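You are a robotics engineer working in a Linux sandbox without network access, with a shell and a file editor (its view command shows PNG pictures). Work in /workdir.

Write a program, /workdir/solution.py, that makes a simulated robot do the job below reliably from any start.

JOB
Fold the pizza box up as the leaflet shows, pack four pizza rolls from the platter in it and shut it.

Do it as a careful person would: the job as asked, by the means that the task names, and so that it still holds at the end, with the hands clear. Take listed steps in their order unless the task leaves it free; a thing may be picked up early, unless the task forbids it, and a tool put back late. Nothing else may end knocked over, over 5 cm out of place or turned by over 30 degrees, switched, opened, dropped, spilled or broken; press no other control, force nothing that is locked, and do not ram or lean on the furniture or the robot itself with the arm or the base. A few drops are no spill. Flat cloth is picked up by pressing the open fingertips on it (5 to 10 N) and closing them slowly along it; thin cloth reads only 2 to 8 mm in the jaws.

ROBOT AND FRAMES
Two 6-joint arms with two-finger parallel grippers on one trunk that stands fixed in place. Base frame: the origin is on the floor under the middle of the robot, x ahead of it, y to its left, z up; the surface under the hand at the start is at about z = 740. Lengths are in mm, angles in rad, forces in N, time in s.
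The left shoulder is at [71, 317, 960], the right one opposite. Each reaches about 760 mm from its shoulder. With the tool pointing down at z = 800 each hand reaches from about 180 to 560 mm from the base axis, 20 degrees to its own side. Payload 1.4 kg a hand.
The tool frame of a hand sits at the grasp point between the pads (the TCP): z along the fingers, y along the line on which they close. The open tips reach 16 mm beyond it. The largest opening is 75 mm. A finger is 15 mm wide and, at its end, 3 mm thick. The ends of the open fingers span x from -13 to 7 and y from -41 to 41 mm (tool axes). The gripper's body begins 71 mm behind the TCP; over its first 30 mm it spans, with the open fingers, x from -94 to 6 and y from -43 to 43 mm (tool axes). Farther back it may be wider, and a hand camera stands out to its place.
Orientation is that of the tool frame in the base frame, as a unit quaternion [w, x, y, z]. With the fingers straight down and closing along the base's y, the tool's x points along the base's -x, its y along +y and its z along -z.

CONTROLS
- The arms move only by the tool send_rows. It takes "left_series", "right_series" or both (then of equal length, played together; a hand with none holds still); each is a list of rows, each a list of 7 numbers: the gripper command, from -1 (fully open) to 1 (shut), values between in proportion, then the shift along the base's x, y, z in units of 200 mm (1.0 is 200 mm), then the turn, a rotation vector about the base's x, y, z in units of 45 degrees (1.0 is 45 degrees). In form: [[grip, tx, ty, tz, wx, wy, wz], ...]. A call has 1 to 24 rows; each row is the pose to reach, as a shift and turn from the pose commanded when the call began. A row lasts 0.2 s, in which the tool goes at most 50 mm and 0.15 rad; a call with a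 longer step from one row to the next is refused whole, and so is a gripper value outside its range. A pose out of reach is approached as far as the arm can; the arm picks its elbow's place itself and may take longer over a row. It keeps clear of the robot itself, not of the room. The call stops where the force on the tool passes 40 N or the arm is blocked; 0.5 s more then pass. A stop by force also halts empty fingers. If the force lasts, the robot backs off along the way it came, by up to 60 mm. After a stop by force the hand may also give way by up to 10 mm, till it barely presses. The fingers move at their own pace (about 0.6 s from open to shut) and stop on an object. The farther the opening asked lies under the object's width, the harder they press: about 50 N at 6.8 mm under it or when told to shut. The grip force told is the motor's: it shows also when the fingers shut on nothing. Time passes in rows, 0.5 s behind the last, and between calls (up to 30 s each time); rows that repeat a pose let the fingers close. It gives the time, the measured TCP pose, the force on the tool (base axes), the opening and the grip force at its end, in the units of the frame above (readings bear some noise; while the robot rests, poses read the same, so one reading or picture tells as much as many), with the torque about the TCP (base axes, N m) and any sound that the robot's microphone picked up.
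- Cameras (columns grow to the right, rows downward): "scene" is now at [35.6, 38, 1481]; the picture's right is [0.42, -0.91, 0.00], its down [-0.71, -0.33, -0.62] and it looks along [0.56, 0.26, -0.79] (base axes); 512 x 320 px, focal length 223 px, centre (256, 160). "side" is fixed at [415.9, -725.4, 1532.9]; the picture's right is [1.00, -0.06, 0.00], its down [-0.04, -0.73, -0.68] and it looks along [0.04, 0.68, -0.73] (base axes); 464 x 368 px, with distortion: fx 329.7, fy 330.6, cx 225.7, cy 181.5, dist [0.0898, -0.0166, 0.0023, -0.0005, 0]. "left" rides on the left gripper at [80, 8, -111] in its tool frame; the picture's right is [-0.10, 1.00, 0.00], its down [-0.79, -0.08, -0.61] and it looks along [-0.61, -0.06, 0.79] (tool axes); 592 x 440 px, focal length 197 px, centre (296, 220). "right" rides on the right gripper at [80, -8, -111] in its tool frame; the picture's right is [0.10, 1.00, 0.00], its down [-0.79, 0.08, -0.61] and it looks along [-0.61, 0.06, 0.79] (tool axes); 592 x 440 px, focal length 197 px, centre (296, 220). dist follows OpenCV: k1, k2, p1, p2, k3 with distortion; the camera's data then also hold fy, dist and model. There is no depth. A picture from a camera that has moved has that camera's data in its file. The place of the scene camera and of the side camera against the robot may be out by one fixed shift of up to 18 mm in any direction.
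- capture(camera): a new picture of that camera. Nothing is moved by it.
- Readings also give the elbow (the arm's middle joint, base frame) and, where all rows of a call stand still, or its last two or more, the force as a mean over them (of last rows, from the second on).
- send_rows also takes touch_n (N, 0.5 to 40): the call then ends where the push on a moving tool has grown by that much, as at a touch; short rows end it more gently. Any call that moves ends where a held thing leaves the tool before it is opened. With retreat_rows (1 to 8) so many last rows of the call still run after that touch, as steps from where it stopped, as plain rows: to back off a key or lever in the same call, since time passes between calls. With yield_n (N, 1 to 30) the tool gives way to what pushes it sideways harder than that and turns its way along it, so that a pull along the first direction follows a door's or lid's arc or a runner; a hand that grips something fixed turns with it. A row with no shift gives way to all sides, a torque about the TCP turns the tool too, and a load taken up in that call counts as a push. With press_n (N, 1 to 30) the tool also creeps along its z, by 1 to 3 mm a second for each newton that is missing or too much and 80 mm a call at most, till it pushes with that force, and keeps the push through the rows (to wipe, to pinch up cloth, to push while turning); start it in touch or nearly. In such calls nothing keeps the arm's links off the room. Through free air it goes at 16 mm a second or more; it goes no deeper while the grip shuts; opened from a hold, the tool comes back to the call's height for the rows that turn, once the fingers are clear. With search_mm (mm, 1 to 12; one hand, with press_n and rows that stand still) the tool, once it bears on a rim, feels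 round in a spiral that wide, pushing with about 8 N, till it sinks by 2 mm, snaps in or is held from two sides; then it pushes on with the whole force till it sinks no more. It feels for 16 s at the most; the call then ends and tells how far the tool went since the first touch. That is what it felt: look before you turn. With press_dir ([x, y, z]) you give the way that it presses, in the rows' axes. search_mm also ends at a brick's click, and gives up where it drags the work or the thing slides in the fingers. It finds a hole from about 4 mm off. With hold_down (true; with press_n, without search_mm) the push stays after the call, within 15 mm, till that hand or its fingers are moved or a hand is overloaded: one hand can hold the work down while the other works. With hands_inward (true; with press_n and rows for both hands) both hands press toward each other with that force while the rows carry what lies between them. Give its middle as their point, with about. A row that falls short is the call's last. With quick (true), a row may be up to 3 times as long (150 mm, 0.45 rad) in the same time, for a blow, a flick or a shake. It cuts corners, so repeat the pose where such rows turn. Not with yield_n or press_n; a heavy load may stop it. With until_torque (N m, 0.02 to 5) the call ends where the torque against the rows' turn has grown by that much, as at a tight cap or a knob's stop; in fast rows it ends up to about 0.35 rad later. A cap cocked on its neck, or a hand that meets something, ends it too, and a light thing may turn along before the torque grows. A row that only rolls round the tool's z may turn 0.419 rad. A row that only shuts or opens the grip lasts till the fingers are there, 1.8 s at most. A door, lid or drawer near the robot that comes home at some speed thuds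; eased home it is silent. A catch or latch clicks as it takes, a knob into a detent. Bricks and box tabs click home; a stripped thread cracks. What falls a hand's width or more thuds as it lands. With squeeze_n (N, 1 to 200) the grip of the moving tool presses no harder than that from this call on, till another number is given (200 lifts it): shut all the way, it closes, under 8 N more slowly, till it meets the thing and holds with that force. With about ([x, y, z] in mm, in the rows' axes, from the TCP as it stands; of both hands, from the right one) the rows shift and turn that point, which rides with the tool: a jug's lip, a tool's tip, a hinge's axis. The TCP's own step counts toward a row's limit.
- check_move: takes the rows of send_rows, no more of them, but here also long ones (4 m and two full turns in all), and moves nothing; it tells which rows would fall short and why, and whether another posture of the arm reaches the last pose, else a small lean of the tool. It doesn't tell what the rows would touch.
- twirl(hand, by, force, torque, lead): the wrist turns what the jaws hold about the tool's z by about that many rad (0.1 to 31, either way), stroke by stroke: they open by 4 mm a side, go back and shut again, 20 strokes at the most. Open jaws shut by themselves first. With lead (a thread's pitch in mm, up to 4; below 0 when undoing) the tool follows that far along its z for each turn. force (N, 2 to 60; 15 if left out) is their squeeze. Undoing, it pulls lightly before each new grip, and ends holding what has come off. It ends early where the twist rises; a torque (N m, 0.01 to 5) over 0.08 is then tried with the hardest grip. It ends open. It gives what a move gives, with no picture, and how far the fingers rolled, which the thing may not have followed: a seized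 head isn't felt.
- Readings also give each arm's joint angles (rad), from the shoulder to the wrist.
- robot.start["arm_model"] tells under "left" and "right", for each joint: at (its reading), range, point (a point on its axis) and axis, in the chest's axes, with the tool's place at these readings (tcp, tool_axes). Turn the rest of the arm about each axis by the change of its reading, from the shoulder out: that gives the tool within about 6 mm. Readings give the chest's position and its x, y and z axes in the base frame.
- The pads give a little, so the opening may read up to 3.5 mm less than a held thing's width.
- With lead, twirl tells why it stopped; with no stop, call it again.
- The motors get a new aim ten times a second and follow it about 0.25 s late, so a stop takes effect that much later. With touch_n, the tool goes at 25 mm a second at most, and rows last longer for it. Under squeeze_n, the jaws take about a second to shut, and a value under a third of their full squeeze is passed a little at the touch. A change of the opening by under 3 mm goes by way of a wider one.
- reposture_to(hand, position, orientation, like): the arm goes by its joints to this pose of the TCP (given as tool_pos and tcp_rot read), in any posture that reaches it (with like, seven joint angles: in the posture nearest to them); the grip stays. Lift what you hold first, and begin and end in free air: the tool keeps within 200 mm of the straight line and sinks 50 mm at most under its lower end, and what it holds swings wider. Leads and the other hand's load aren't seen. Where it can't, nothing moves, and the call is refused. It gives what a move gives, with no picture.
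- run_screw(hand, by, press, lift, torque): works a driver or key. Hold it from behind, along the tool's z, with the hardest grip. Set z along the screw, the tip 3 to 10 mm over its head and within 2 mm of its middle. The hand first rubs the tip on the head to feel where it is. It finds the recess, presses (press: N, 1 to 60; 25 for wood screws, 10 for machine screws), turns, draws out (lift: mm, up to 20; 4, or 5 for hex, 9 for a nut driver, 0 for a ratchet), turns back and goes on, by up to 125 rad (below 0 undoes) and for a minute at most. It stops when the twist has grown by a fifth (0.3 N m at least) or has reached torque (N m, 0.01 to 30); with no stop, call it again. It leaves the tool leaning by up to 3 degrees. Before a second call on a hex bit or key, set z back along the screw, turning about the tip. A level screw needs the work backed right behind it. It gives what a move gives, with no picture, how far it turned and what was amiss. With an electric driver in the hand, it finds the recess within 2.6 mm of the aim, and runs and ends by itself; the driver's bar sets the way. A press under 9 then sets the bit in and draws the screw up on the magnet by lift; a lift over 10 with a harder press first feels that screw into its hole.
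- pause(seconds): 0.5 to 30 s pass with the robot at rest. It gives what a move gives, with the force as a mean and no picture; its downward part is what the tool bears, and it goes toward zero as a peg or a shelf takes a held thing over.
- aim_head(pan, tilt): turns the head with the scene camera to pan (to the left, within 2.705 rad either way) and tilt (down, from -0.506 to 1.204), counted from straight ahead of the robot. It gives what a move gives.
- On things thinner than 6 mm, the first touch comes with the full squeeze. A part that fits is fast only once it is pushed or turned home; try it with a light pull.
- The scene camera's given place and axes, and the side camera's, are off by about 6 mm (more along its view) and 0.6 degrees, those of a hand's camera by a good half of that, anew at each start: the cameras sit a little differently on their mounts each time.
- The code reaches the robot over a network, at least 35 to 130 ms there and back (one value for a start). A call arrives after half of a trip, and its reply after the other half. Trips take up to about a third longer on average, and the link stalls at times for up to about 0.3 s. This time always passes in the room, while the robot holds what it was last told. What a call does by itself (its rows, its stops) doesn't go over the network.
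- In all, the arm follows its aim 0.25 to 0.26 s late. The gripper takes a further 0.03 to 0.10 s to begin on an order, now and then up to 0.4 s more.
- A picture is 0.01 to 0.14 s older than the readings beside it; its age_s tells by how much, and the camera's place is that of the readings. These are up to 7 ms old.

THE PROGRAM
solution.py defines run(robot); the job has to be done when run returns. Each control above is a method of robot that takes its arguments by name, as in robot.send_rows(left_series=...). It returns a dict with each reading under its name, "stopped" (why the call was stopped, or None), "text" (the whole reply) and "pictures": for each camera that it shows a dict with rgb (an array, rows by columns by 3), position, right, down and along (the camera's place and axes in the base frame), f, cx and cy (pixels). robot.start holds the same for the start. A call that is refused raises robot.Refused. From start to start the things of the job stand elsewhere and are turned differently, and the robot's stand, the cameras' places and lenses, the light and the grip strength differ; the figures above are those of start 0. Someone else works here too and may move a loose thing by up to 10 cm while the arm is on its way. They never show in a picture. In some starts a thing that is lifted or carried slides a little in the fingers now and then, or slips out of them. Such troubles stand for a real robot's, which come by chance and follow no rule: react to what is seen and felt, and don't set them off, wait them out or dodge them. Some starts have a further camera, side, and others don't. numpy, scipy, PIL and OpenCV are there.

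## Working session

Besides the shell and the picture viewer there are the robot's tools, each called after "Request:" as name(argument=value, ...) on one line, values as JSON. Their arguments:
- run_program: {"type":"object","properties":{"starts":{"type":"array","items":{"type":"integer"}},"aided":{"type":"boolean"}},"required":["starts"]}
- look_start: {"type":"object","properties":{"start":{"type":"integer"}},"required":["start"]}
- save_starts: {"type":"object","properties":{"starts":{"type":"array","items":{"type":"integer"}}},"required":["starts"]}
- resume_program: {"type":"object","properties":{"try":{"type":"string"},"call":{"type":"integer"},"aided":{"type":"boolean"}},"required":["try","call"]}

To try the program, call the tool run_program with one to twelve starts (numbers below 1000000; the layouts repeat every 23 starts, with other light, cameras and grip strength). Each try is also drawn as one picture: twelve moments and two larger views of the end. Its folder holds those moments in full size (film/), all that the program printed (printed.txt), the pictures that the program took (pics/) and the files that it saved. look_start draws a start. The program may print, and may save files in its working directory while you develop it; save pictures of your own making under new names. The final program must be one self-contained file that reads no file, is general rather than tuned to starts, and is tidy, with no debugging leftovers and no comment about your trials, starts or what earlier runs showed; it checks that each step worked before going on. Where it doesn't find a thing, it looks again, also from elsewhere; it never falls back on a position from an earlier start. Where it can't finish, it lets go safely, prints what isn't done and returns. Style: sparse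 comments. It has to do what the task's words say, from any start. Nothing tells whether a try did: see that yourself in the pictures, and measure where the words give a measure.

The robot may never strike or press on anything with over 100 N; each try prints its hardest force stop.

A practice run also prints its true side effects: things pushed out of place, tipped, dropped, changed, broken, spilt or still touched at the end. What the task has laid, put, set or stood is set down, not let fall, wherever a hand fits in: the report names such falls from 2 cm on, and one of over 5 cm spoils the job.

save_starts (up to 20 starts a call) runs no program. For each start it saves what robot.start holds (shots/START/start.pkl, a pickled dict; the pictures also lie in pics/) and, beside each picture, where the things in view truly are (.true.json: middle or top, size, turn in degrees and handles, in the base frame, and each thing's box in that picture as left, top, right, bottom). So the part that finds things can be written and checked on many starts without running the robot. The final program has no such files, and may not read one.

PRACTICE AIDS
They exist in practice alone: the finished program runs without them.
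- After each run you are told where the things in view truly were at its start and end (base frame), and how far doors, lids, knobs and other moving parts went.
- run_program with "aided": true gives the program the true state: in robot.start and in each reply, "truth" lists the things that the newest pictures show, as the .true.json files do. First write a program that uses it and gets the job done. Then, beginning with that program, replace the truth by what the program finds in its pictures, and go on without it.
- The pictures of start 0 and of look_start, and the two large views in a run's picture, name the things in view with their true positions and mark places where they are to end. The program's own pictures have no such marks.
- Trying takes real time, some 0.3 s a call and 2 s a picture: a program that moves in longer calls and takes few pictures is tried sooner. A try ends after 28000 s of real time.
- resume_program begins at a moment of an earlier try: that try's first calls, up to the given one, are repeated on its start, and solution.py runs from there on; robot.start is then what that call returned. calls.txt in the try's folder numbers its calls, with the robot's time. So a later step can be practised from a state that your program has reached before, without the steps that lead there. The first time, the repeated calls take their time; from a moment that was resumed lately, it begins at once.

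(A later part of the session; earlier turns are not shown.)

```bash
cd /workdir; dev/o
```

```text
pinch nS (0, 0) N21 sq13 phi86 a0.0 87.1 [-17.5   3. ] g74.7/0 F[-1. 23.] | 87.7 [-9.9  1.6] g63.6/5 F[-0. 24.] | g57.4 a41.2 => 17.4
crimp nS (0, 0, 84, 120) l 14 g 36
shut t34.0 r[-0.8 17.8 17.2] ph79 g12.6/52 F[-2.  7. 20.] box[ 406 -199  741],1,0 nS=40
held t41.2 r[ -4.3 -21.   33.1] ph118 g1.9/52 F[0. 0. 2.] box[ 394 -201  741],3,0 nS=118
squeeze nS (0, 0) d 40 end 20.3
rolled t53.6 r[  2.2 -44.4   2. ] ph121 g55.9/0 F[ 1.  2. 23.] box[ 389 -204  741],2,0 nS=94
shut t55.9 r[  1.9 -40.5   3.1] ph122 g20.7/7 F[ 1.  5. 20.] box[ 390 -204  741],2,0 nS=140
held t59.5 r[  2.  -41.4   2.2] ph122 g20.7/7 F[ 1.  5. 19.] box[ 390 -204  741],2,0 nS=143
squeeze nS (0, 0) d 40 end 15.6
rolled t69.2 r[  2.8 -43.9   2. ] ph120 g42.9/0 F[ 0.  7. 22.] box[ 390 -204  741],2,0 nS=109
shut t71.0 r[  2.1 -37.1   4.9] ph122 g15.2/8 F[-1. 10. 20.] box[ 393 -206  741],0,0 nS=140
held t74.6 r[  2.  -37.8   4.3] ph122 g15.2/7 F[ 0.  8. 20.] box[ 393 -206  741],0,0 nS=143
MARK nS 54
shifted t84.4 r[-31.9 101.7  25.2] ph83 g2.2/52 F[-2.  0.  3.] box[ 386 -195  742],-1,0 nS=82
pinch fS (0, 1) N21 sq13 phi86 a0.2 86.4 [-18.4   1.8] g73.3/0 F[-6. 23.] | 87.2 [-12.1   0.7] g61.0/14 F[ 1. 22.] | g42.5 a7.7 => 7.7
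   > 112.4 ['stopped in row 5 (right hand): the arm was blocked (hand on something outside); the commanded pose is now the measured one']
pinch fS (0, 1) N21 sq13 phi85.2 a7.7 86.0 [-19.2   2. ] g73.3/0 F[-6. 21.] | 87.0 [-7.8  0.2] g56.6/9 F[-2. 20.] | g47.7 a18.1 => 18.1
RESYNC [ 2.7 10.1  5.9]
crimp fS (0, 1, 84, 147) l 15 g 36
shut t122.9 r[ 0.5 31.4 24.2] ph85 g10.4/52 F[-1.  5. 10.] box[ 378 -195  741],0,0 fS=45
held t130.3 r[ -1.  -25.5  24.8] ph149 g2.6/53 F[0. 1. 4.] box[ 388 -192  742],1,0 fS=144
  look 20 r [67, 121, 126, 68, 115, 122, 61, 112, 80] (161, 0.7, 1.0) hand [ 0.2 -0.5  0.1] box [-0.6 -0.2  1.7] fS:82/82 fBE:-0/-5 fFE:0/-5
MARK fS 99
  look 21 r [150, 152] (171, 0.87, 0.3) hand [-1.4 -1.2 -0.6] box [-0.6 -1.  -0.1] fFE:0/-5
nFE 0 166 t149.8 r[58.5 85.9 31.6] ph90 g2.2/52 F[ 1. -2.  0.] box[ 375 -195  742],0,0 nFE=164 nS=90
  look 22 r [197, 211, 207, 181, 195, 199, 173, 186, 182] (245, 0.79, 5.6) hand [ 1.8  1.1 -0.3] box [-2.3 -1.3 -1.8] nFE:81/85 nS:85/84 fFE:0/-5 fBE:-0/-5
ear nFE 81.0 84.6
REACH right -0.04
   > 162.1 ['right hand out of reach, approached as far as the arm can: row 23 (row 23: joint 6 at its end (1 is at the shoulder); short by 11.0 mm and 0.052 rad)']
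RESYNC [  3.    2.2 -12.2]
REACH right -0.04
   > 162.9 ['right hand out of reach, approached as far as the arm can: row 1 (row 1: joint 6 at its end (1 is at the shoulder); short by 7.0 mm and 0.035 rad)']
  look 23 r [215, 211, 195] (240, 0.83, 1.6) hand [-0.8  0.9  0.2] box [ 0.4 -0.2 -0.2] fFE:0/-5 nFE:81/85 fBE:-0/-5
REACH right -0.04
REACH right -0.05
REACH right -0.05
REACH right -0.05
fFE 1 166 t174.3 r[ 56.5 -84.7  32.2] ph91 g2.2/51 F[ 1. -1.  0.] box[ 420 -228  741],22,0 fFE=144 fS=89
  look 24 r [-57, -68, -61, -64, -64, -58, -64, -52, -65] (47, 0.19, 13.1) hand [-4.1  9.5  2.8] box [ 16.5 -12.2  13.9] fFE:65/65 fS:80/82 nFE:81/85 fBE:-0/-5
ear fFE 65.0 65.3
  look 25 r [-39, -27, 182] (240, 0.78, 12.0) hand [ 3.2 -5.8 -1.6] box [24.5 -8.   7.8] nFE:82/85 fBE:-0/-5
fFE 1 166 t192.1 r[ 59.9 -80.8  32.9] ph92 g2.2/52 F[0. 2. 1.] box[ 464 -234  749],42,4 fFE=146 fS=84
  look 26 r [-64, -53, -49, -49, -45, -46, 158, 156, 136] (202, 0.82, 11.3) hand [-0.6 -2.6 -3.6] box [28.7 -8.1 14.1] fFE:72/75 fS:83/82 nFE:82/85 fBE:-0/-5
ear fFE 72.0 75.2
  look 27 r [179, 177, 165] (203, 0.81, 1.8) hand [ 3.  -5.3  0.4] box [ 1.6 -5.8 -0.9] fFE:72/75 nFE:82/85 fBE:-0/-5
fFE 1 166 t209.3 r[ 61.1 -78.7  32.3] ph92 g2.2/52 F[ 1. -1.  2.] box[ 469 -229  750],46,5 fFE=156 fS=86
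  look 28 r [164, 164, 169] (182, 0.88, 2.9) hand [ 0.3  1.  -0. ] box [3.8 5.9 2.2] fFE:91/89 fS:83/82 nFE:82/85 fBE:-0/-5
ear fFE 91.0 89.2
REACH right -0.08
  look 29 r [106, 103, 96] (134, 0.71, 0.7) hand [-0.2  2.8  1.8] box [0.1 2.7 0.4] fBE:-0/-5
REACH right -0.05
REACH right -0.08
   > 225.6 ['right hand out of reach, approached as far as the arm can: row 5 (row 5: joint 4 at its end (1 is at the shoulder); short by 1.0 mm and 0.07 rad)']
REACH right -0.08
fBE 1 166 t227.7 r[-123.8  -73.5   32.4] ph91 g2.2/52 F[-2. -2.  0.] box[ 473 -170  741],14,0 fBE=9 fS=90
REACH right -0.08
   > 229.3 ['right hand out of reach, approached as far as the arm can: row 5 (row 5: joint 6 at its end (1 is at the shoulder); short by 4.0 mm and 0.07 rad)']
REACH right -0.08
REACH right -0.08
  look 30 r [-35, -39, -39, -34, -37, -38, 90, 82, 79] (117, 0.82, 11.7) hand [ 3.6 -0.2  0.6] box [-19.8  16.5 -15.4] fBE:3/-5 fS:83/82
ear fBE 3.0 -4.7
RESYNC [  8.5 -39.   -2.7]
RESYNC [ 3.  -2.5 -3.2]
  look 31 r [119, 114, 106] (141, 0.77, 2.5) hand [-2.8  0.9 -1. ] box [ 0.3  5.1 -1.7] fBE:3/-5
fBE 1 166 t245.4 r[-57.2 -87.8  32.3] ph90 g1.9/52 F[-0. -1.  1.] box[ 483 -143  741],-11,0 fBE=134 fS=91
  look 32 r [-58, -93, -73, -73, -76, -65, -76, -71, -69] (16, 0.07, 7.0) hand [-0.9  1.1  1.6] box [-5.7 -3.8 -0.2] fBE:21/58 fS:83/82 nFE:82/84
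ear fBE 21.0 58.2
  look 33 r [-67, -45, -85] (13, 0.05, 4.8) hand [2.6 2.8 0.8] box [ 2.1 -1.7 -2.7] fBE:17/58
fBE 1 166 t266.6 r[-57.7 -85.3  33.3] ph91 g0.0/40 F[-2. -2. -0.] box[ 489 -143  741],-10,0 fBE=107 fS=79
  look 34 r [-54, -57, -88, -62, -85, -89, -45, -41, -40] (59, 0.23, 14.4) hand [ 11.2 -15.4   5.6] box [23.9 25.5 -8.7] fBE:79/74 fS:81/79
ear fBE 79.0 73.8
nBE 0 166 t291.9 r[-59.6  80.7  37.2] ph89 g2.2/52 F[ 1. -2.  1.] box[ 474 -139  745],-7,2 nBE=162 nS=88
ear nBE 84.0 83.7
MARK ears 197
  choose 0.07 right (20, 0) 0.08 3
pinch fW (20, 0) N21 sq13 phi86 a0.4 85.9 [-23.4  -0.2] g67.7/0 F[-1. 21.] | 86.7 [-17.7  -1.1] g55.9/11 F[ 5. 19.] | g36.6 a5.1 => 5.1
  choose -0.08 right (20, 0) 0.07 0
REACH right -0.05
pinch fW (20, 0) N21 sq13 phi85.2 a5.1 85.3 [-21.3   1.8] g67.0/0 F[-5. 21.] | 86.8 [-11.6  -0.4] g54.0/6 F[ 6. 20.] | g35.9 a17.3 => 17.3
pinch fW (20, 0) N21 sq13 phi86.8 a17.3 87.1 [-22.3  -0.3] g65.5/0 F[ 1. 20.] | 87.1 [-19.1  -0.7] g55.9/11 F[ 4. 21.] | g35.9 a46.6 => 28.1
pinch fW (-10, 0) N21 sq13 phi86 a28.1 86.0 [-21.9   1.6] g61.4/0 F[-4. 20.] | 87.0 [-14.1   0. ] g47.7/14 F[ 1. 20.] | g31.8 a62.2 => 32.8
  look 44 r [98, 100, 88] (102, 0.99, 6.4) hand [-0.1 -0.2  0.8] box [-5.2  1.8 -1.5] fW:38/33
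  look 45 r [108] (109, 0.98, 1.1) hand [-0.2  0.2  0.1] box [-0.7  0.5 -0. ] fW:37/33
crimp fW (-10, 0, 84, 147) l 18 g 22
shut t362.6 r[-11.6  16.4  24.2] ph84 g2.2/52 F[ 1. -3.  6.] box[ 470 -134  744],-10,1 fW=83
held t370.3 r[ -9.7 -17.7  14.6] ph148 g2.2/52 F[-1.  1.  2.] box[ 464 -133  744],-11,1 fW=148
MARK fW 259
pinch nW (-10, 1) N21 sq13 phi86 a0.5 86.6 [-21.    2.9] g67.0/0 F[ 1. 22.] | 87.4 [-13.5   1.3] g55.9/13 F[ 0. 23.] | g37.4 a17.5 => 17.5
   > 398.5 ['stopped in row 3 (right hand): the force on the tool passed its limit at 40 N (the readings are from after the stop); the commanded pose is now the me']
pinch nW (-10, 1) N21 sq13 phi85.2 a17.5 85.6 [-22.    3.4] g65.1/0 F[-2. 22.] => 17.8
pinch nW (-10, 1) N21 sq13 phi86.8 a17.8 87.3 [-21.4   1.7] g65.5/0 F[-1. 24.] | 87.7 [-17.1   1.1] g58.1/13 F[ 2. 25.] | g36.6 a51.5 => 29.9
crimp nW (-10, 1, 65, 120) l 18 g 16
shut t420.8 r[-11.3  21.4   3. ] ph63 g0.0/35 F[-2.  3.  8.] box[ 472 -132  762],-9,13 nW=13
held t428.4 r[-9.1 -5.2 11.5] ph120 g0.0/34 F[0. 2. 0.] box[ 475 -131  744],-8,1 nW=22
squeeze nW (-10, 1) d 31 end 15.6
rolled t443.2 r[-12.1 -35.5   0.4] ph121 g61.4/0 F[-2. -2. 19.] box[ 471 -133  744],-10,1 nW=23
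shut t446.0 r[-11.1 -36.1  -0.7] ph120 g12.6/0 F[-1.  8. 20.] box[ 471 -133  744],-10,1 nW=23
held t449.6 r[-11.  -36.2  -0.6] ph120 g12.6/0 F[-1.  7. 20.] box[ 471 -133  744],-10,1 nW=23
  look 56 r [65, 51, 84, 82, 41, 84, 83, 43, 79] (102, 0.74, 0.2) hand [-0.1  0.2 -0.1] box [-0.3  0.5 -0.4] nW:94/23 fBE:76/73
MARK nW 319
  look 57 r [151, 161, 137] (190, 0.82, 3.6) hand [-4.5  0.8  2.6] box [-2.3 -1.3 -0.2] nW:94/23 nFE:82/84
pinch FL (0, 1) N21 sq13 phi86 a0.9 88.1 [-21.8   2.8] g67.3/0 F[-1. 22.] | 87.7 [-19.3   2.7] g58.5/9 F[ 2. 22.] | g39.2 a38.0 => 19.2
  look 58 r [107, 128, 141, 106, 123, 134, 102, 116, 126] (160, 0.82, 5.5) hand [ 1.5 -0.9 -0.7] box [1.9 5.8 0.2] FL:20/19 nW:94/23 nFE:82/84
  look 59 r [170, 256, 240] (308, 0.79, 2.2) hand [ 3.4 -2.9  0.7] box [ 1.8 -1.5  0.3] nW:94/23 nFE:82/84
crimp FL (0, 1, 65, 141) l 15 g 17
shut t481.1 r[ 0.  11.2 24.4] ph61 g2.2/52 F[ 1.  1. 11.] box[ 472 -120  744],-10,1 FL=56
held t489.0 r[ -5.7 -17.9  23.2] ph143 g1.9/52 F[3. 0. 6.] box[ 467 -132  744],-8,1 FL=143
  look 60 r [144, 177, 176, 143, 167, 176, 129, 163, 156] (211, 0.77, 7.7) hand [-0.4 -0.4 -0.7] box [-1.1 -4.6  0.4] FL:77/81 nW:94/23 nFE:82/84
squeeze FL (0, 1) d 40 end 20.3
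  look 61 r [129, 130, 117] (161, 0.76, 1.8) hand [ 0.9  1.9 -1.9] box [ 2.8  1.3 -0.1] FL:78/81 nW:94/23 nFE:82/84
rolled t502.3 r[ -1.  -43.2   1.1] ph121 g44.4/0 F[-2.  2. 22.] box[ 470 -132  744],-9,1 FL=107
shut t503.9 r[ -1.1 -44.2   0.1] ph120 g17.8/0 F[ 2.  6. 23.] box[ 470 -132  744],-9,1 FL=158
held t507.5 r[ -1.1 -44.1   0.1] ph120 g17.8/0 F[ 2.  6. 25.] box[ 470 -132  744],-9,1 FL=158
  look 62 r [110, 116, 127, 106, 118, 126, 63, 120, 123] (151, 0.76, 0.9) hand [-0.1 -0.5 -0.1] box [ 0.5 -0.9 -0.3] FL:93/92 nW:94/23
MARK FL 356
```

```bash
cd /workdir; ls; ls dev; wc -l dev/*.py; ls runs | tail -10
```

```text
dev
pics
runs
shots
solution.py
start0
tmp
bot.py
bot2.py
bot3.py
cal2.py
cal3.py
cal4.py
calfit.py
core.py
est.py
exp.py
job.py
kin.py
mont.py
o
rep.py
v.py
vis0.py
world.py
   58 dev/bot.py
   38 dev/bot2.py
   89 dev/bot3.py
   18 dev/cal2.py
   26 dev/cal3.py
   18 dev/cal4.py
   28 dev/calfit.py
  132 dev/core.py
  191 dev/est.py
   10 dev/exp.py
   83 dev/job.py
   65 dev/kin.py
   18 dev/mont.py
   16 dev/rep.py
   12 dev/v.py
   58 dev/vis0.py
   56 dev/world.py
  916 total
033_start1
033_start12
034_start12
035_start12
036_start12
037_start12
037_start35
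038_start35
038_start58
039_start58
```

```bash
cd /workdir; cat dev/kin.py dev/world.py
```

```text
import numpy as np
from scipy.spatial.transform import Rotation as Rot
rad=np.radians
def unit(v):
    v=np.asarray(v,float); return v/np.linalg.norm(v)
def rotv(w):
    w=np.asarray(w,float); a=np.sqrt(w@w)
    if a<1e-12: return np.eye(3)
    x,y,z=w/a; K=np.array([[0,-z,y],[z,0,-x],[-y,x,0]])
    return np.eye(3)+np.sin(a)*K+(1-np.cos(a))*K@K
def logr(R): return Rot.from_matrix(R).as_rotvec()
def rx(a): return rotv([rad(a),0,0])
def ry(a): return rotv([0,rad(a),0])
def rz(a): return rotv([0,0,rad(a)])
def T(R=None,p=(0,0,0)):
    M=np.eye(4); M[:3,3]=p
    if R is not None: M[:3,:3]=R
    return M
def inv(M): return T(M[:3,:3].T,-M[:3,:3].T@M[:3,3])
def ap(M,P): return np.asarray(P,float)@M[:3,:3].T+M[:3,3]
def about(p,w):
    R=rotv(w); p=np.asarray(p,float); return T(R,p-R@p)
DOWN=np.diag([-1.,1,-1])
J=[0,1,3,4,5,6]
class Chain:
    def __init__(s,start,h):
        m=start['arm_model'][h]; c=np.array(start['chest position'])
        s.q0=np.array(m['at'])[J]; s.lim=np.array(m['range'])[J]
        s.pt=np.array(m['point'])[J]+c; s.ax=np.array([unit(m['axis'][j]) for j in J])
        U,_,V=np.linalg.svd(np.array(m['tool_axes']).T)
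        s.M=T(U@V,np.array(m['tcp'])+c)
    def fk(s,q,full=False):
        A=np.eye(4); P=[];W=[]
        for i in range(6):
            P.append(ap(A,s.pt[i])); W.append(A[:3,:3]@s.ax[i])
            A=A@about(s.pt[i],s.ax[i]*(q[i]-s.q0[i]))
        A=A@s.M
        return (A,np.array(P),np.array(W)) if full else A
def pose_of(r,h):
    q=r[h+'_tcp_rot']; return T(Rot.from_quat([*q[1:],q[0]]).as_matrix(),r[h+'_tool_pos'])

SIGN={'left':-1,'right':1}
LIM=np.array([[-2.583,3.019],[-1.535,2.059],[.035,3.054],[-1.535,1.535],[.035,3.106],[-2.059,2.059]])
L1,L2,A2=264.,np.hypot(245,60),np.arctan2(60,245)
def ik(h,M):
    """joints and the least margin to a limit (rad); margin<0 where out of reach"""
    s=SIGN[h]; R=M[:3,:3]
    W=M[:3,3]+R@[-44,0,-166.3]-[60,-300*s,960]
    psi=np.arctan2(W[1],W[0])
    B=rotv([0,0,-psi])@R@DOWN
    al=np.arcsin(np.clip(-B[1,2],-1,1)); ph=np.arctan2(B[0,2],B[2,2]); be=np.arctan2(B[1,0],B[1,1])
    r=np.hypot(W[0],W[1])-20+74*np.sin(ph); z=W[2]+74*np.cos(ph)
    D=np.hypot(r,z); c=(D*D-L1*L1-L2*L2)/(2*L1*L2)
    e=np.arccos(np.clip(c,-1,1))
    q2=np.arctan2(r,z)-np.arctan2(L2*np.sin(e),L1+L2*np.cos(e))
    q3=e+A2
    q=np.array([s*psi,q2,q3,ph-q2-q3+np.pi,np.pi/2-s*al,-s*be])
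    m=min((q-LIM[:,0]).min(),(LIM[:,1]-q).min(),(L1+L2-8-D)/100)
    return q,m
def fk(h,q,full=False):
    s=SIGN[h]; A=T(rotv([0,0,s*q[0]]),[60,-300*s,960]); F=[A]
    for p,w in(([20,0,0],[0,q[1],0]),([0,0,264],[0,q[2]-np.pi/2,0]),([245,0,60],[0,q[3]-np.pi/2,0]),([0,0,-74],[-s*(q[4]-np.pi/2),0,0]),([0,0,0],[0,0,-s*q[5]])):
        A=A@T(rotv(w),p); F.append(A)
    A=A@T(DOWN,[-44,0,-166.3])
    return (A,F) if full else A
from est import *
def spin(axis,a):
    c,s=np.cos(a),np.sin(a); M=np.tile(np.eye(4),(len(a),1,1)); i,j=(axis+1)%3,(axis+2)%3
    M[:,i,i]=M[:,j,j]=c; M[:,j,i]=s; M[:,i,j]=-s; return M
def links(h,Q):
    s=SIGN[h]; Q=np.atleast_2d(Q).T; A=np.eye(4); F=[]
    for p,ax,a in(([60,-300*s,960],2,s*Q[0]),([20,0,0],1,Q[1]),([0,0,264],1,Q[2]-np.pi/2),([245,0,60],1,Q[3]-np.pi/2),([0,0,-74],0,-s*(Q[4]-np.pi/2)),([0,0,0],2,-s*Q[5])):
        A=A@T(None,p)@spin(ax,a); F.append(A)
    return F+[A@T(DOWN,[-44,0,-166.3])]
def row(a,b,r,n): return [[*c,r] for c in np.linspace(a,b,n)]
ARM=[(1,row([0,0,60],[0,0,264],45,5)),(2,row([0,0,0],[50,0,60],45,2)+row([90,0,60],[245,0,60],40,5)),(3,row([0,0,0],[60,0,-25],42,2)+row([70,0,-74],[0,0,-74],38,3))]
BODY=row([-44,0,-166],[-44,0,-110],34,3)+row([20,0,-128],[85,0,-118],21,4)+[c for y in(-32,0,32) for c in row([-78,y,-76],[-10,y,-76],18,3)]
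def fingers(g):
    return [c for s in(-1,1) for x0,x1,z,r,n in((-4,4,13.5,2.5,2),(-16,3,0,3.5,3),(-31,0,-20,6.5,3),(-48,-5,-40,12,3)) for c in row([x0,s*(g/2+r*.8),z],[x1,s*(g/2+r*.8),z],r,n)]
def spheres(h,Q,g):
    F=links(h,Q); out=[]; rr=[]
    for i,b in ARM+[(6,BODY+fingers(g))]:
        b=np.array(b,float); out.append(np.einsum('nij,kj->nki',F[i][:,:3,:3],b[:,:3])+F[i][:,None,:3,3]); rr.append(b[:,3])
    return np.concatenate(out,1),np.concatenate(rr)
NF=len(fingers(0))
def boxdist(P,lo,hi): return np.linalg.norm(np.maximum(np.maximum(np.subtract(lo,P),P-hi),0),axis=-1)
def to_room(P,r,back=610):
    d=np.minimum(boxdist(P[:,5:],[-300,-430,0],[180,430,880]),boxdist(P[:,5:],[-100,-90,880],[90,90,1600]))
    d=np.minimum(d,(back-P[:,5:,0]+.25*(P[:,5:,2]-740))*.97)
    return (d-r[5:]).min(1)
def to_card(P,r,B,ang,skip=()):
    F=frames(ang); d=P[...,2]-B[2,3]
    for n,(nn,c) in zip(NAMES,HULL):
        if n in skip: continue
        X=ap(inv(B@F[n]),P); d=np.minimum(d,np.hypot(np.maximum((X[...,:2]@nn.T-c).max(-1),0),X[...,2])-1.5)
    return d-r
def to_arm(P,r,P2,r2):
    k=r>10; k2=r2>10; k[-NF::NF//2]=True; k2[-NF::NF//2]=True
    return (np.linalg.norm(P[:,k,None]-P2[:,None,k2],axis=-1)-r[k,None]-r2[k2]).min((1,2))
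def iks(h,Ms):
    s=[ik(h,M) for M in Ms]; return np.array([q for q,_ in s]),min(m for _,m in s)
def angles(**kw): return rad([kw.get(n,0) for n in HINGES])
def crease(ang,n):
    par,pt,way,_=PANELS[n]; y=np.array([*way,0.])
    return frames(ang)[par]@T(np.c_[np.cross(y,UP),y,UP],[*pt,0])
def finger(Hf,x,y,z,phi,g,flip=0,pitch=0,outer=1):
    """the tip of the outer (1) or inner (-1) finger, or the middle (0), at x y z of a crease's frame"""
    R=rx(phi-90)@ry(pitch)@rz(180*flip)@DOWN; side=outer*(-1 if flip else 1); lead=np.clip(.5+R[2,0]*-60,-7,6) if pitch else .5
    return Hf@T(R,np.array([x,y,z],float)-R@[lead,side*g/2,16])
def presser(X,Y,az,lean,flip,z=3):
    return finger(T(rz(az),[X,Y,0]),0,0,z,90,0,flip,lean,0)
WIDTH={'S':48.3,'W':39.8,'L':39.3}
def wipe_path(w,a0,top,phi0=90):
    """outer tip in the crease's frame: angle, y, z, hand angle"""
    out=[]
    for a in np.linspace(a0,top,int((top-a0)/9)+2):
        phi=np.interp(a,[40,90],[phi0,90]); d=lambda t:np.array([np.cos(rad(t)),np.sin(rad(t))])
        l0=min((w*np.sin(rad(a0))+1.5)/np.sin(rad(phi0)),.4*w); l=np.interp(a,[45,85],[l0,.4*w])
        p=w*d(a)-l*d(max(phi,a))+1.5*d(a-90)*min(a/60,1)
        out.append((a,*p,phi))
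    return out
```

```bash
cd /workdir; cat dev/core.py
```

```text
import copy,sys,glob,pickle,itertools
from bot import Log,load,blend
from world import *
np.set_printoptions(precision=1,suppress=True,linewidth=220,legacy='1.25')
L_,R_=H
def other(h): return H[h=='left']
def up(M,dz): return T(None,[0,0,dz])@M
HOME={h:T(DOWN,[215,-610*SIGN[h],950]) for h in H}
STIFF=np.array([80,80,80,10,10,10])
class Stuck(Exception): pass
class Core:
    def __init__(s,robot):
        s.r=robot; s.last=robot.start; s.e=Est(robot.start); s.cmd={h:s.read(h) for h in H}; s.gap={h:75. for h in H}
        s.bias={h:np.zeros(3) for h in H}; s.eyed=set(); s.rng=np.random.default_rng(0); s.back=610; s.k=0; s.th={}; s.note(robot.start)
    def read(s,h): return pose_of(s.last,h)
    def q(s,h): return ik(h,s.read(h))[0]
    @property
    def B(s): return s.e.box()
    @property
    def ang(s): return s.e.x[ANG]
    def at(s,h): return inv(s.B)@s.e.true(h,s.q(h))
    def jaws(s,h): return s.last[h+'_finger_gap']
    def aim(s,h,M,F=None,y=0):
        A=s.e.aim(h,T(None,s.bias[h])@s.B@M)
        if F is None: return A
        q=ik(h,A)[0]; _,pt,ax=axes(h,q)
        dq=np.cross(ax,(ap(A,[1,y,16])-pt)/1000)@(s.B[:3,:3]@F)/STIFF; X=fk(h,q+dq)
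        over=max(1,np.linalg.norm(X[:3,3]-A[:3,3])/105,abs(X[2,3]-A[2,3])/75,np.linalg.norm(logr(X[:3,:3]@A[:3,:3].T))/.36)
        return fk(h,q+dq/over)
    def play(s,h,way,step=40,turn=.13,**kw):
        A,g=s.cmd[h],s.gap[h]; rows=[]
        for B,gb in way:
            g=g if gb is None else gb
            n=int(max(np.linalg.norm(B[:3,3]-A[:3,3])/step,np.linalg.norm(logr(B[:3,:3]@A[:3,:3].T))/turn))+1
            rows+=[(blend(A,B,k/n),g) for k in range(1,n+1)]; A=B
        m=iks(h,[M for M,_ in rows])[1]
        if m<-.03: print('REACH',h,round(m,2))
        if m<-.25: raise Stuck('a pose is out of reach')
        size=-(-len(rows)//-(-len(rows)//24))
        for i in range(0,len(rows),size):
            A=s.cmd[h]; part=rows[i:i+size]
            a=[[float(np.clip(1-g/37.5,-1,1)),*map(float,(M[:3,3]-A[:3,3])/200),*map(float,logr(M[:3,:3]@A[:3,:3].T)/(np.pi/4))] for M,g in part]
            r=s.last=s.r.send_rows(**{h+'_series':a},**kw); s.note(r); s.cmd[h],s.gap[h]=part[-1]
            extra=[l[:150] for l in r['text'].split('\n') if not l.startswith(('t:','left_','right_','chest','head','left joints','right joints','stops so'))]
            if extra: print('   >',r['t'],extra)
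            if r['stopped']: s.cmd[h]=s.read(h); return False
        return True
    def move(s,h,way,**kw): return s.play(h,[(s.aim(h,w[0],*w[2:]),w[1]) for w in way],**kw)
    def to(s,h,M,g=None,F=None,y=0,**kw): return s.move(h,[(M,g,F,y)],**kw)
    def wait(s,h,rows): return s.play(h,[(s.cmd[h],None)]*rows)
    def exact(s,h,M,g=None,tol=1.):
        for k in range(4):
            s.to(h,M,g); err=s.B[:3,:3]@(M-s.at(h))[:3,3]
            if np.linalg.norm(err)<tol or k==3: break
            s.bias[h]+=np.clip(err*.8,-8,8)
    def room(s,h,Q,g,skip=(),B=None,ang=None,fine=True):
        """least clearance of each posture from the room, the card and the other arm"""
        P,r=spheres(h,Q,g); o=other(h); d=to_card(P,r,s.B if B is None else B,s.ang if ang is None else ang,skip)
        return np.min([to_room(P,r,s.back),d[:,:None if fine else -NF].min(1),to_arm(P,r,*spheres(o,s.q(o),s.jaws(o)))-15],0)
    def travel(s,h,M,g=None):
        s.bias[h]=np.zeros(3); g=s.gap[h] if g is None else g; A,B=s.read(h),s.aim(h,M); q0,q1=ik(h,A)[0],ik(h,B)[0]
        real=lambda Q:Q+s.e.dq(h,q1,s.e.x)
        def judge(via):
            pts=[q0,*via,q1]; Q=np.vstack([np.linspace(a,b,int(abs(b-a).max()/.07)+2)[1:] for a,b in zip(pts,pts[1:])])
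            d=s.room(h,real(Q),g); far=[abs(Q-q).max(1)*120 for q in(q0,q1)]
            need=np.minimum(22,np.minimum(ends[0]-3+far[0]*.5,ends[1]-3+far[1]*.5))
            return (d-need).min(),Q
        ends=s.room(h,real(np.array([q0,q1])),g); best=judge([])
        for k in range(150):
            if best[0]>=0: break
            dz=[30,60,100,150][k%4]; via=[]
            for X,q in((A,q0),(B,q1)):
                v,m=ik(h,up(X,dz)); via.append(v if m>0 else q-[0,dz/400,0,0,0,0])
            if k>3: via=[via[0],(via[0]+via[1])/2+s.rng.normal(0,.35,6)*[1,1,1,1.5,1.5,1],via[1]][k%3==0:3-(k%5==0)]
            best=max(best,judge(np.clip(via,LIM[:,0]+.05,LIM[:,1]-.05)),key=lambda t:t[0])
        if best[0]<0: print('TIGHT',h,best[0].round(),ends.round())
        Q=best[1]
        s.resync(h); ok=s.play(h,[(fk(h,q),g) for q in Q[(len(Q)-1)%2::2]],step=48,turn=.145)
        if s.resync(h): ok=s.play(h,[(B,g)])
        return ok
    def resync(s,h):
        D=inv(s.cmd[h])@s.read(h)
        if np.linalg.norm(D[:3,3])<11 and np.linalg.norm(logr(D[:3,:3]))<.05: return False
        print('RESYNC',D[:3,3]); s.cmd[h]=s.read(h); return True
    def home(s,h): s.travel(h,inv(s.B)@HOME[h],75)
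    def choose(s,hands,options,make,g=30,skip=(),cost=lambda o:0):
        """the arm and option whose poses keep best within reach and clear"""
        out=[]
        for h,o in itertools.product(hands,options):
            Q,m=iks(h,[s.aim(h,M) for M in make(*o)])
            c=s.room(h,Q+s.e.dq(h,Q[0],s.e.x),g,skip,fine=False).min() if m>0 else 0
            out.append((min(m/.25,c/15,1)-cost(o)-.02*abs(Q[0]-s.q(h)).max(),h,o,round(m,2),round(c)))
        t=max(out,key=lambda t:t[0])
        if s.loud or t[0]<.3: print('  choose',round(t[0],2),*t[1:])
        return t[1],t[2]
    def look(s,h,tries=({},)):
        r=s.r.capture(camera=h); s.note(r); p=r['pictures'][h]; TC=inv(s.read(h))@camT(p); q=s.q(h)
        if h not in s.eyed:
            X=hand_eye(p,TC) if s.jaws(h)>74 else None; s.e.TC[h]=TC if X is None else X
            if X is not None: s.eyed.add(h)
            else: print('NO EYE')
        mask=np.zeros(p['rgb'].shape[:2],np.uint8); o=other(h); P,rr=spheres(o,s.q(o),s.jaws(o)); Pc=ap(inv(camT(p)),P[0])
        for u,z,a in zip(proj(p,Pc),Pc,rr):
            if z[2]>a+20: cv2.circle(mask,tuple(int(v) for v in u),int((a+12)*p['f']*np.linalg.norm(z)/z[2]**2),1,-1)
        s.k+=1; A=s.e.true(h,q); x0=s.e.x[:3].copy(); res=[]
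        for wide in(0,1,2.5):
            for t in tries:
                e=copy.deepcopy(s.e); e.moved(h,q); i=np.arange(NX)[PLAY[h]]; e.P[i,i]+=(2*wide*SPLAY)**2; e.shake(5*wide,2*wide)
                for n,v in t.items(): e.guess(n,*v)
                n,share,chi=e.update(h,q,p,mask=mask); res.append((n*(1.5-.5/max(share,.1))*(1-.04*wide)-.3*chi,n,share,chi,e))
            best=max(res,key=lambda t:t[0])
            if best[2]>.84: break
        copy.deepcopy(best[-1]).update(h,q,p,f'o{s.k:02d}.png',mask)
        if h in s.eyed: s.e=best[-1]
        bad=' '.join(f"{SH[n]}:{s.e.ang(SH[n]):.0f}/{t['now']:.0f}" for n,t in s.fresh.items() if n in SH and(abs(t['now']-s.e.ang(SH[n]))>2.5 or any(SH[n] in x for x in tries)))
        worst=max([abs(t['now']-s.e.ang(SH[n])) for n,t in s.fresh.items() if n in SH]+[0])
        if s.loud or best[2]<.65 or worst>4: print(f'  look {s.k} {h[0]}',[round(t[0]) for t in res],best[1:4],'hand',(s.e.true(h,q)-A)[:3,3],'box',(s.e.x[:3]-x0)*[1,1,57.3],bad)
        return best[2]
    def note(s,r):
        if r.get('truth'): s.fresh={t['name'].replace('pizza box ',''):t for t in r['truth']}; s.th.update(s.fresh)
    def say(s,tag,h,Hf=None,y=0):
        t=s.th['pizza box']; M=s.at(h) if Hf is None else inv(Hf)@s.at(h); R=(s.B if Hf is None else s.B@Hf)[:3,:3]
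        print(f"{tag} t{s.last['t']} {h[0]}{ap(M,[.5,y*s.jaws(h)/2,16])} ph{np.degrees(np.arctan2(-M[2,2],-M[1,2])):.0f} g{s.jaws(h)}/{s.last[h+'_finger_force']:.0f} F{(np.array(s.last[h+'_force'])@R).round()} box{np.int_(t['centre'])},{t['yaw']%360-180:.0f},{t['tilt']}",' '.join(f"{SH[n]}={t['now']:.0f}" for n,t in s.fresh.items() if n in SH and abs(t['now'])>1.5 and(s.show is None or SH[n] in s.show)))
    show=None; loud=0
SH={'right side':'nS','left side':'fS','right front ear':'nFE','left front ear':'fFE','right back ear':'nBE','left back ear':'fBE','front wall':'FW','wall top':'WT','inner wall':'IW','back wall':'BW','lid':'LID','right lid wing':'nW','left lid wing':'fW','lid flap':'FL'}
def mark(b,name):
    pickle.dump({**{k:v for k,v in b.__dict__.items() if k not in('r','last')},'n':b.r.n},open(f'ck_{name}.pkl','wb')); print('MARK',name,b.r.n)
def begin(cls,robot,ck=None):
    robot=Log(robot); sys.stdout=open('out.txt','w',buffering=1)
    if ck is None: return cls(robot)
    d=pickle.load(open(glob.glob(f'/workdir/runs/{ck[0]}*/ck_{ck[1]}.pkl')[0],'rb'))
    b=cls.__new__(cls); b.r=robot; b.last=robot.start; robot.n=d.pop('n'); b.__dict__.update(d); return b
```

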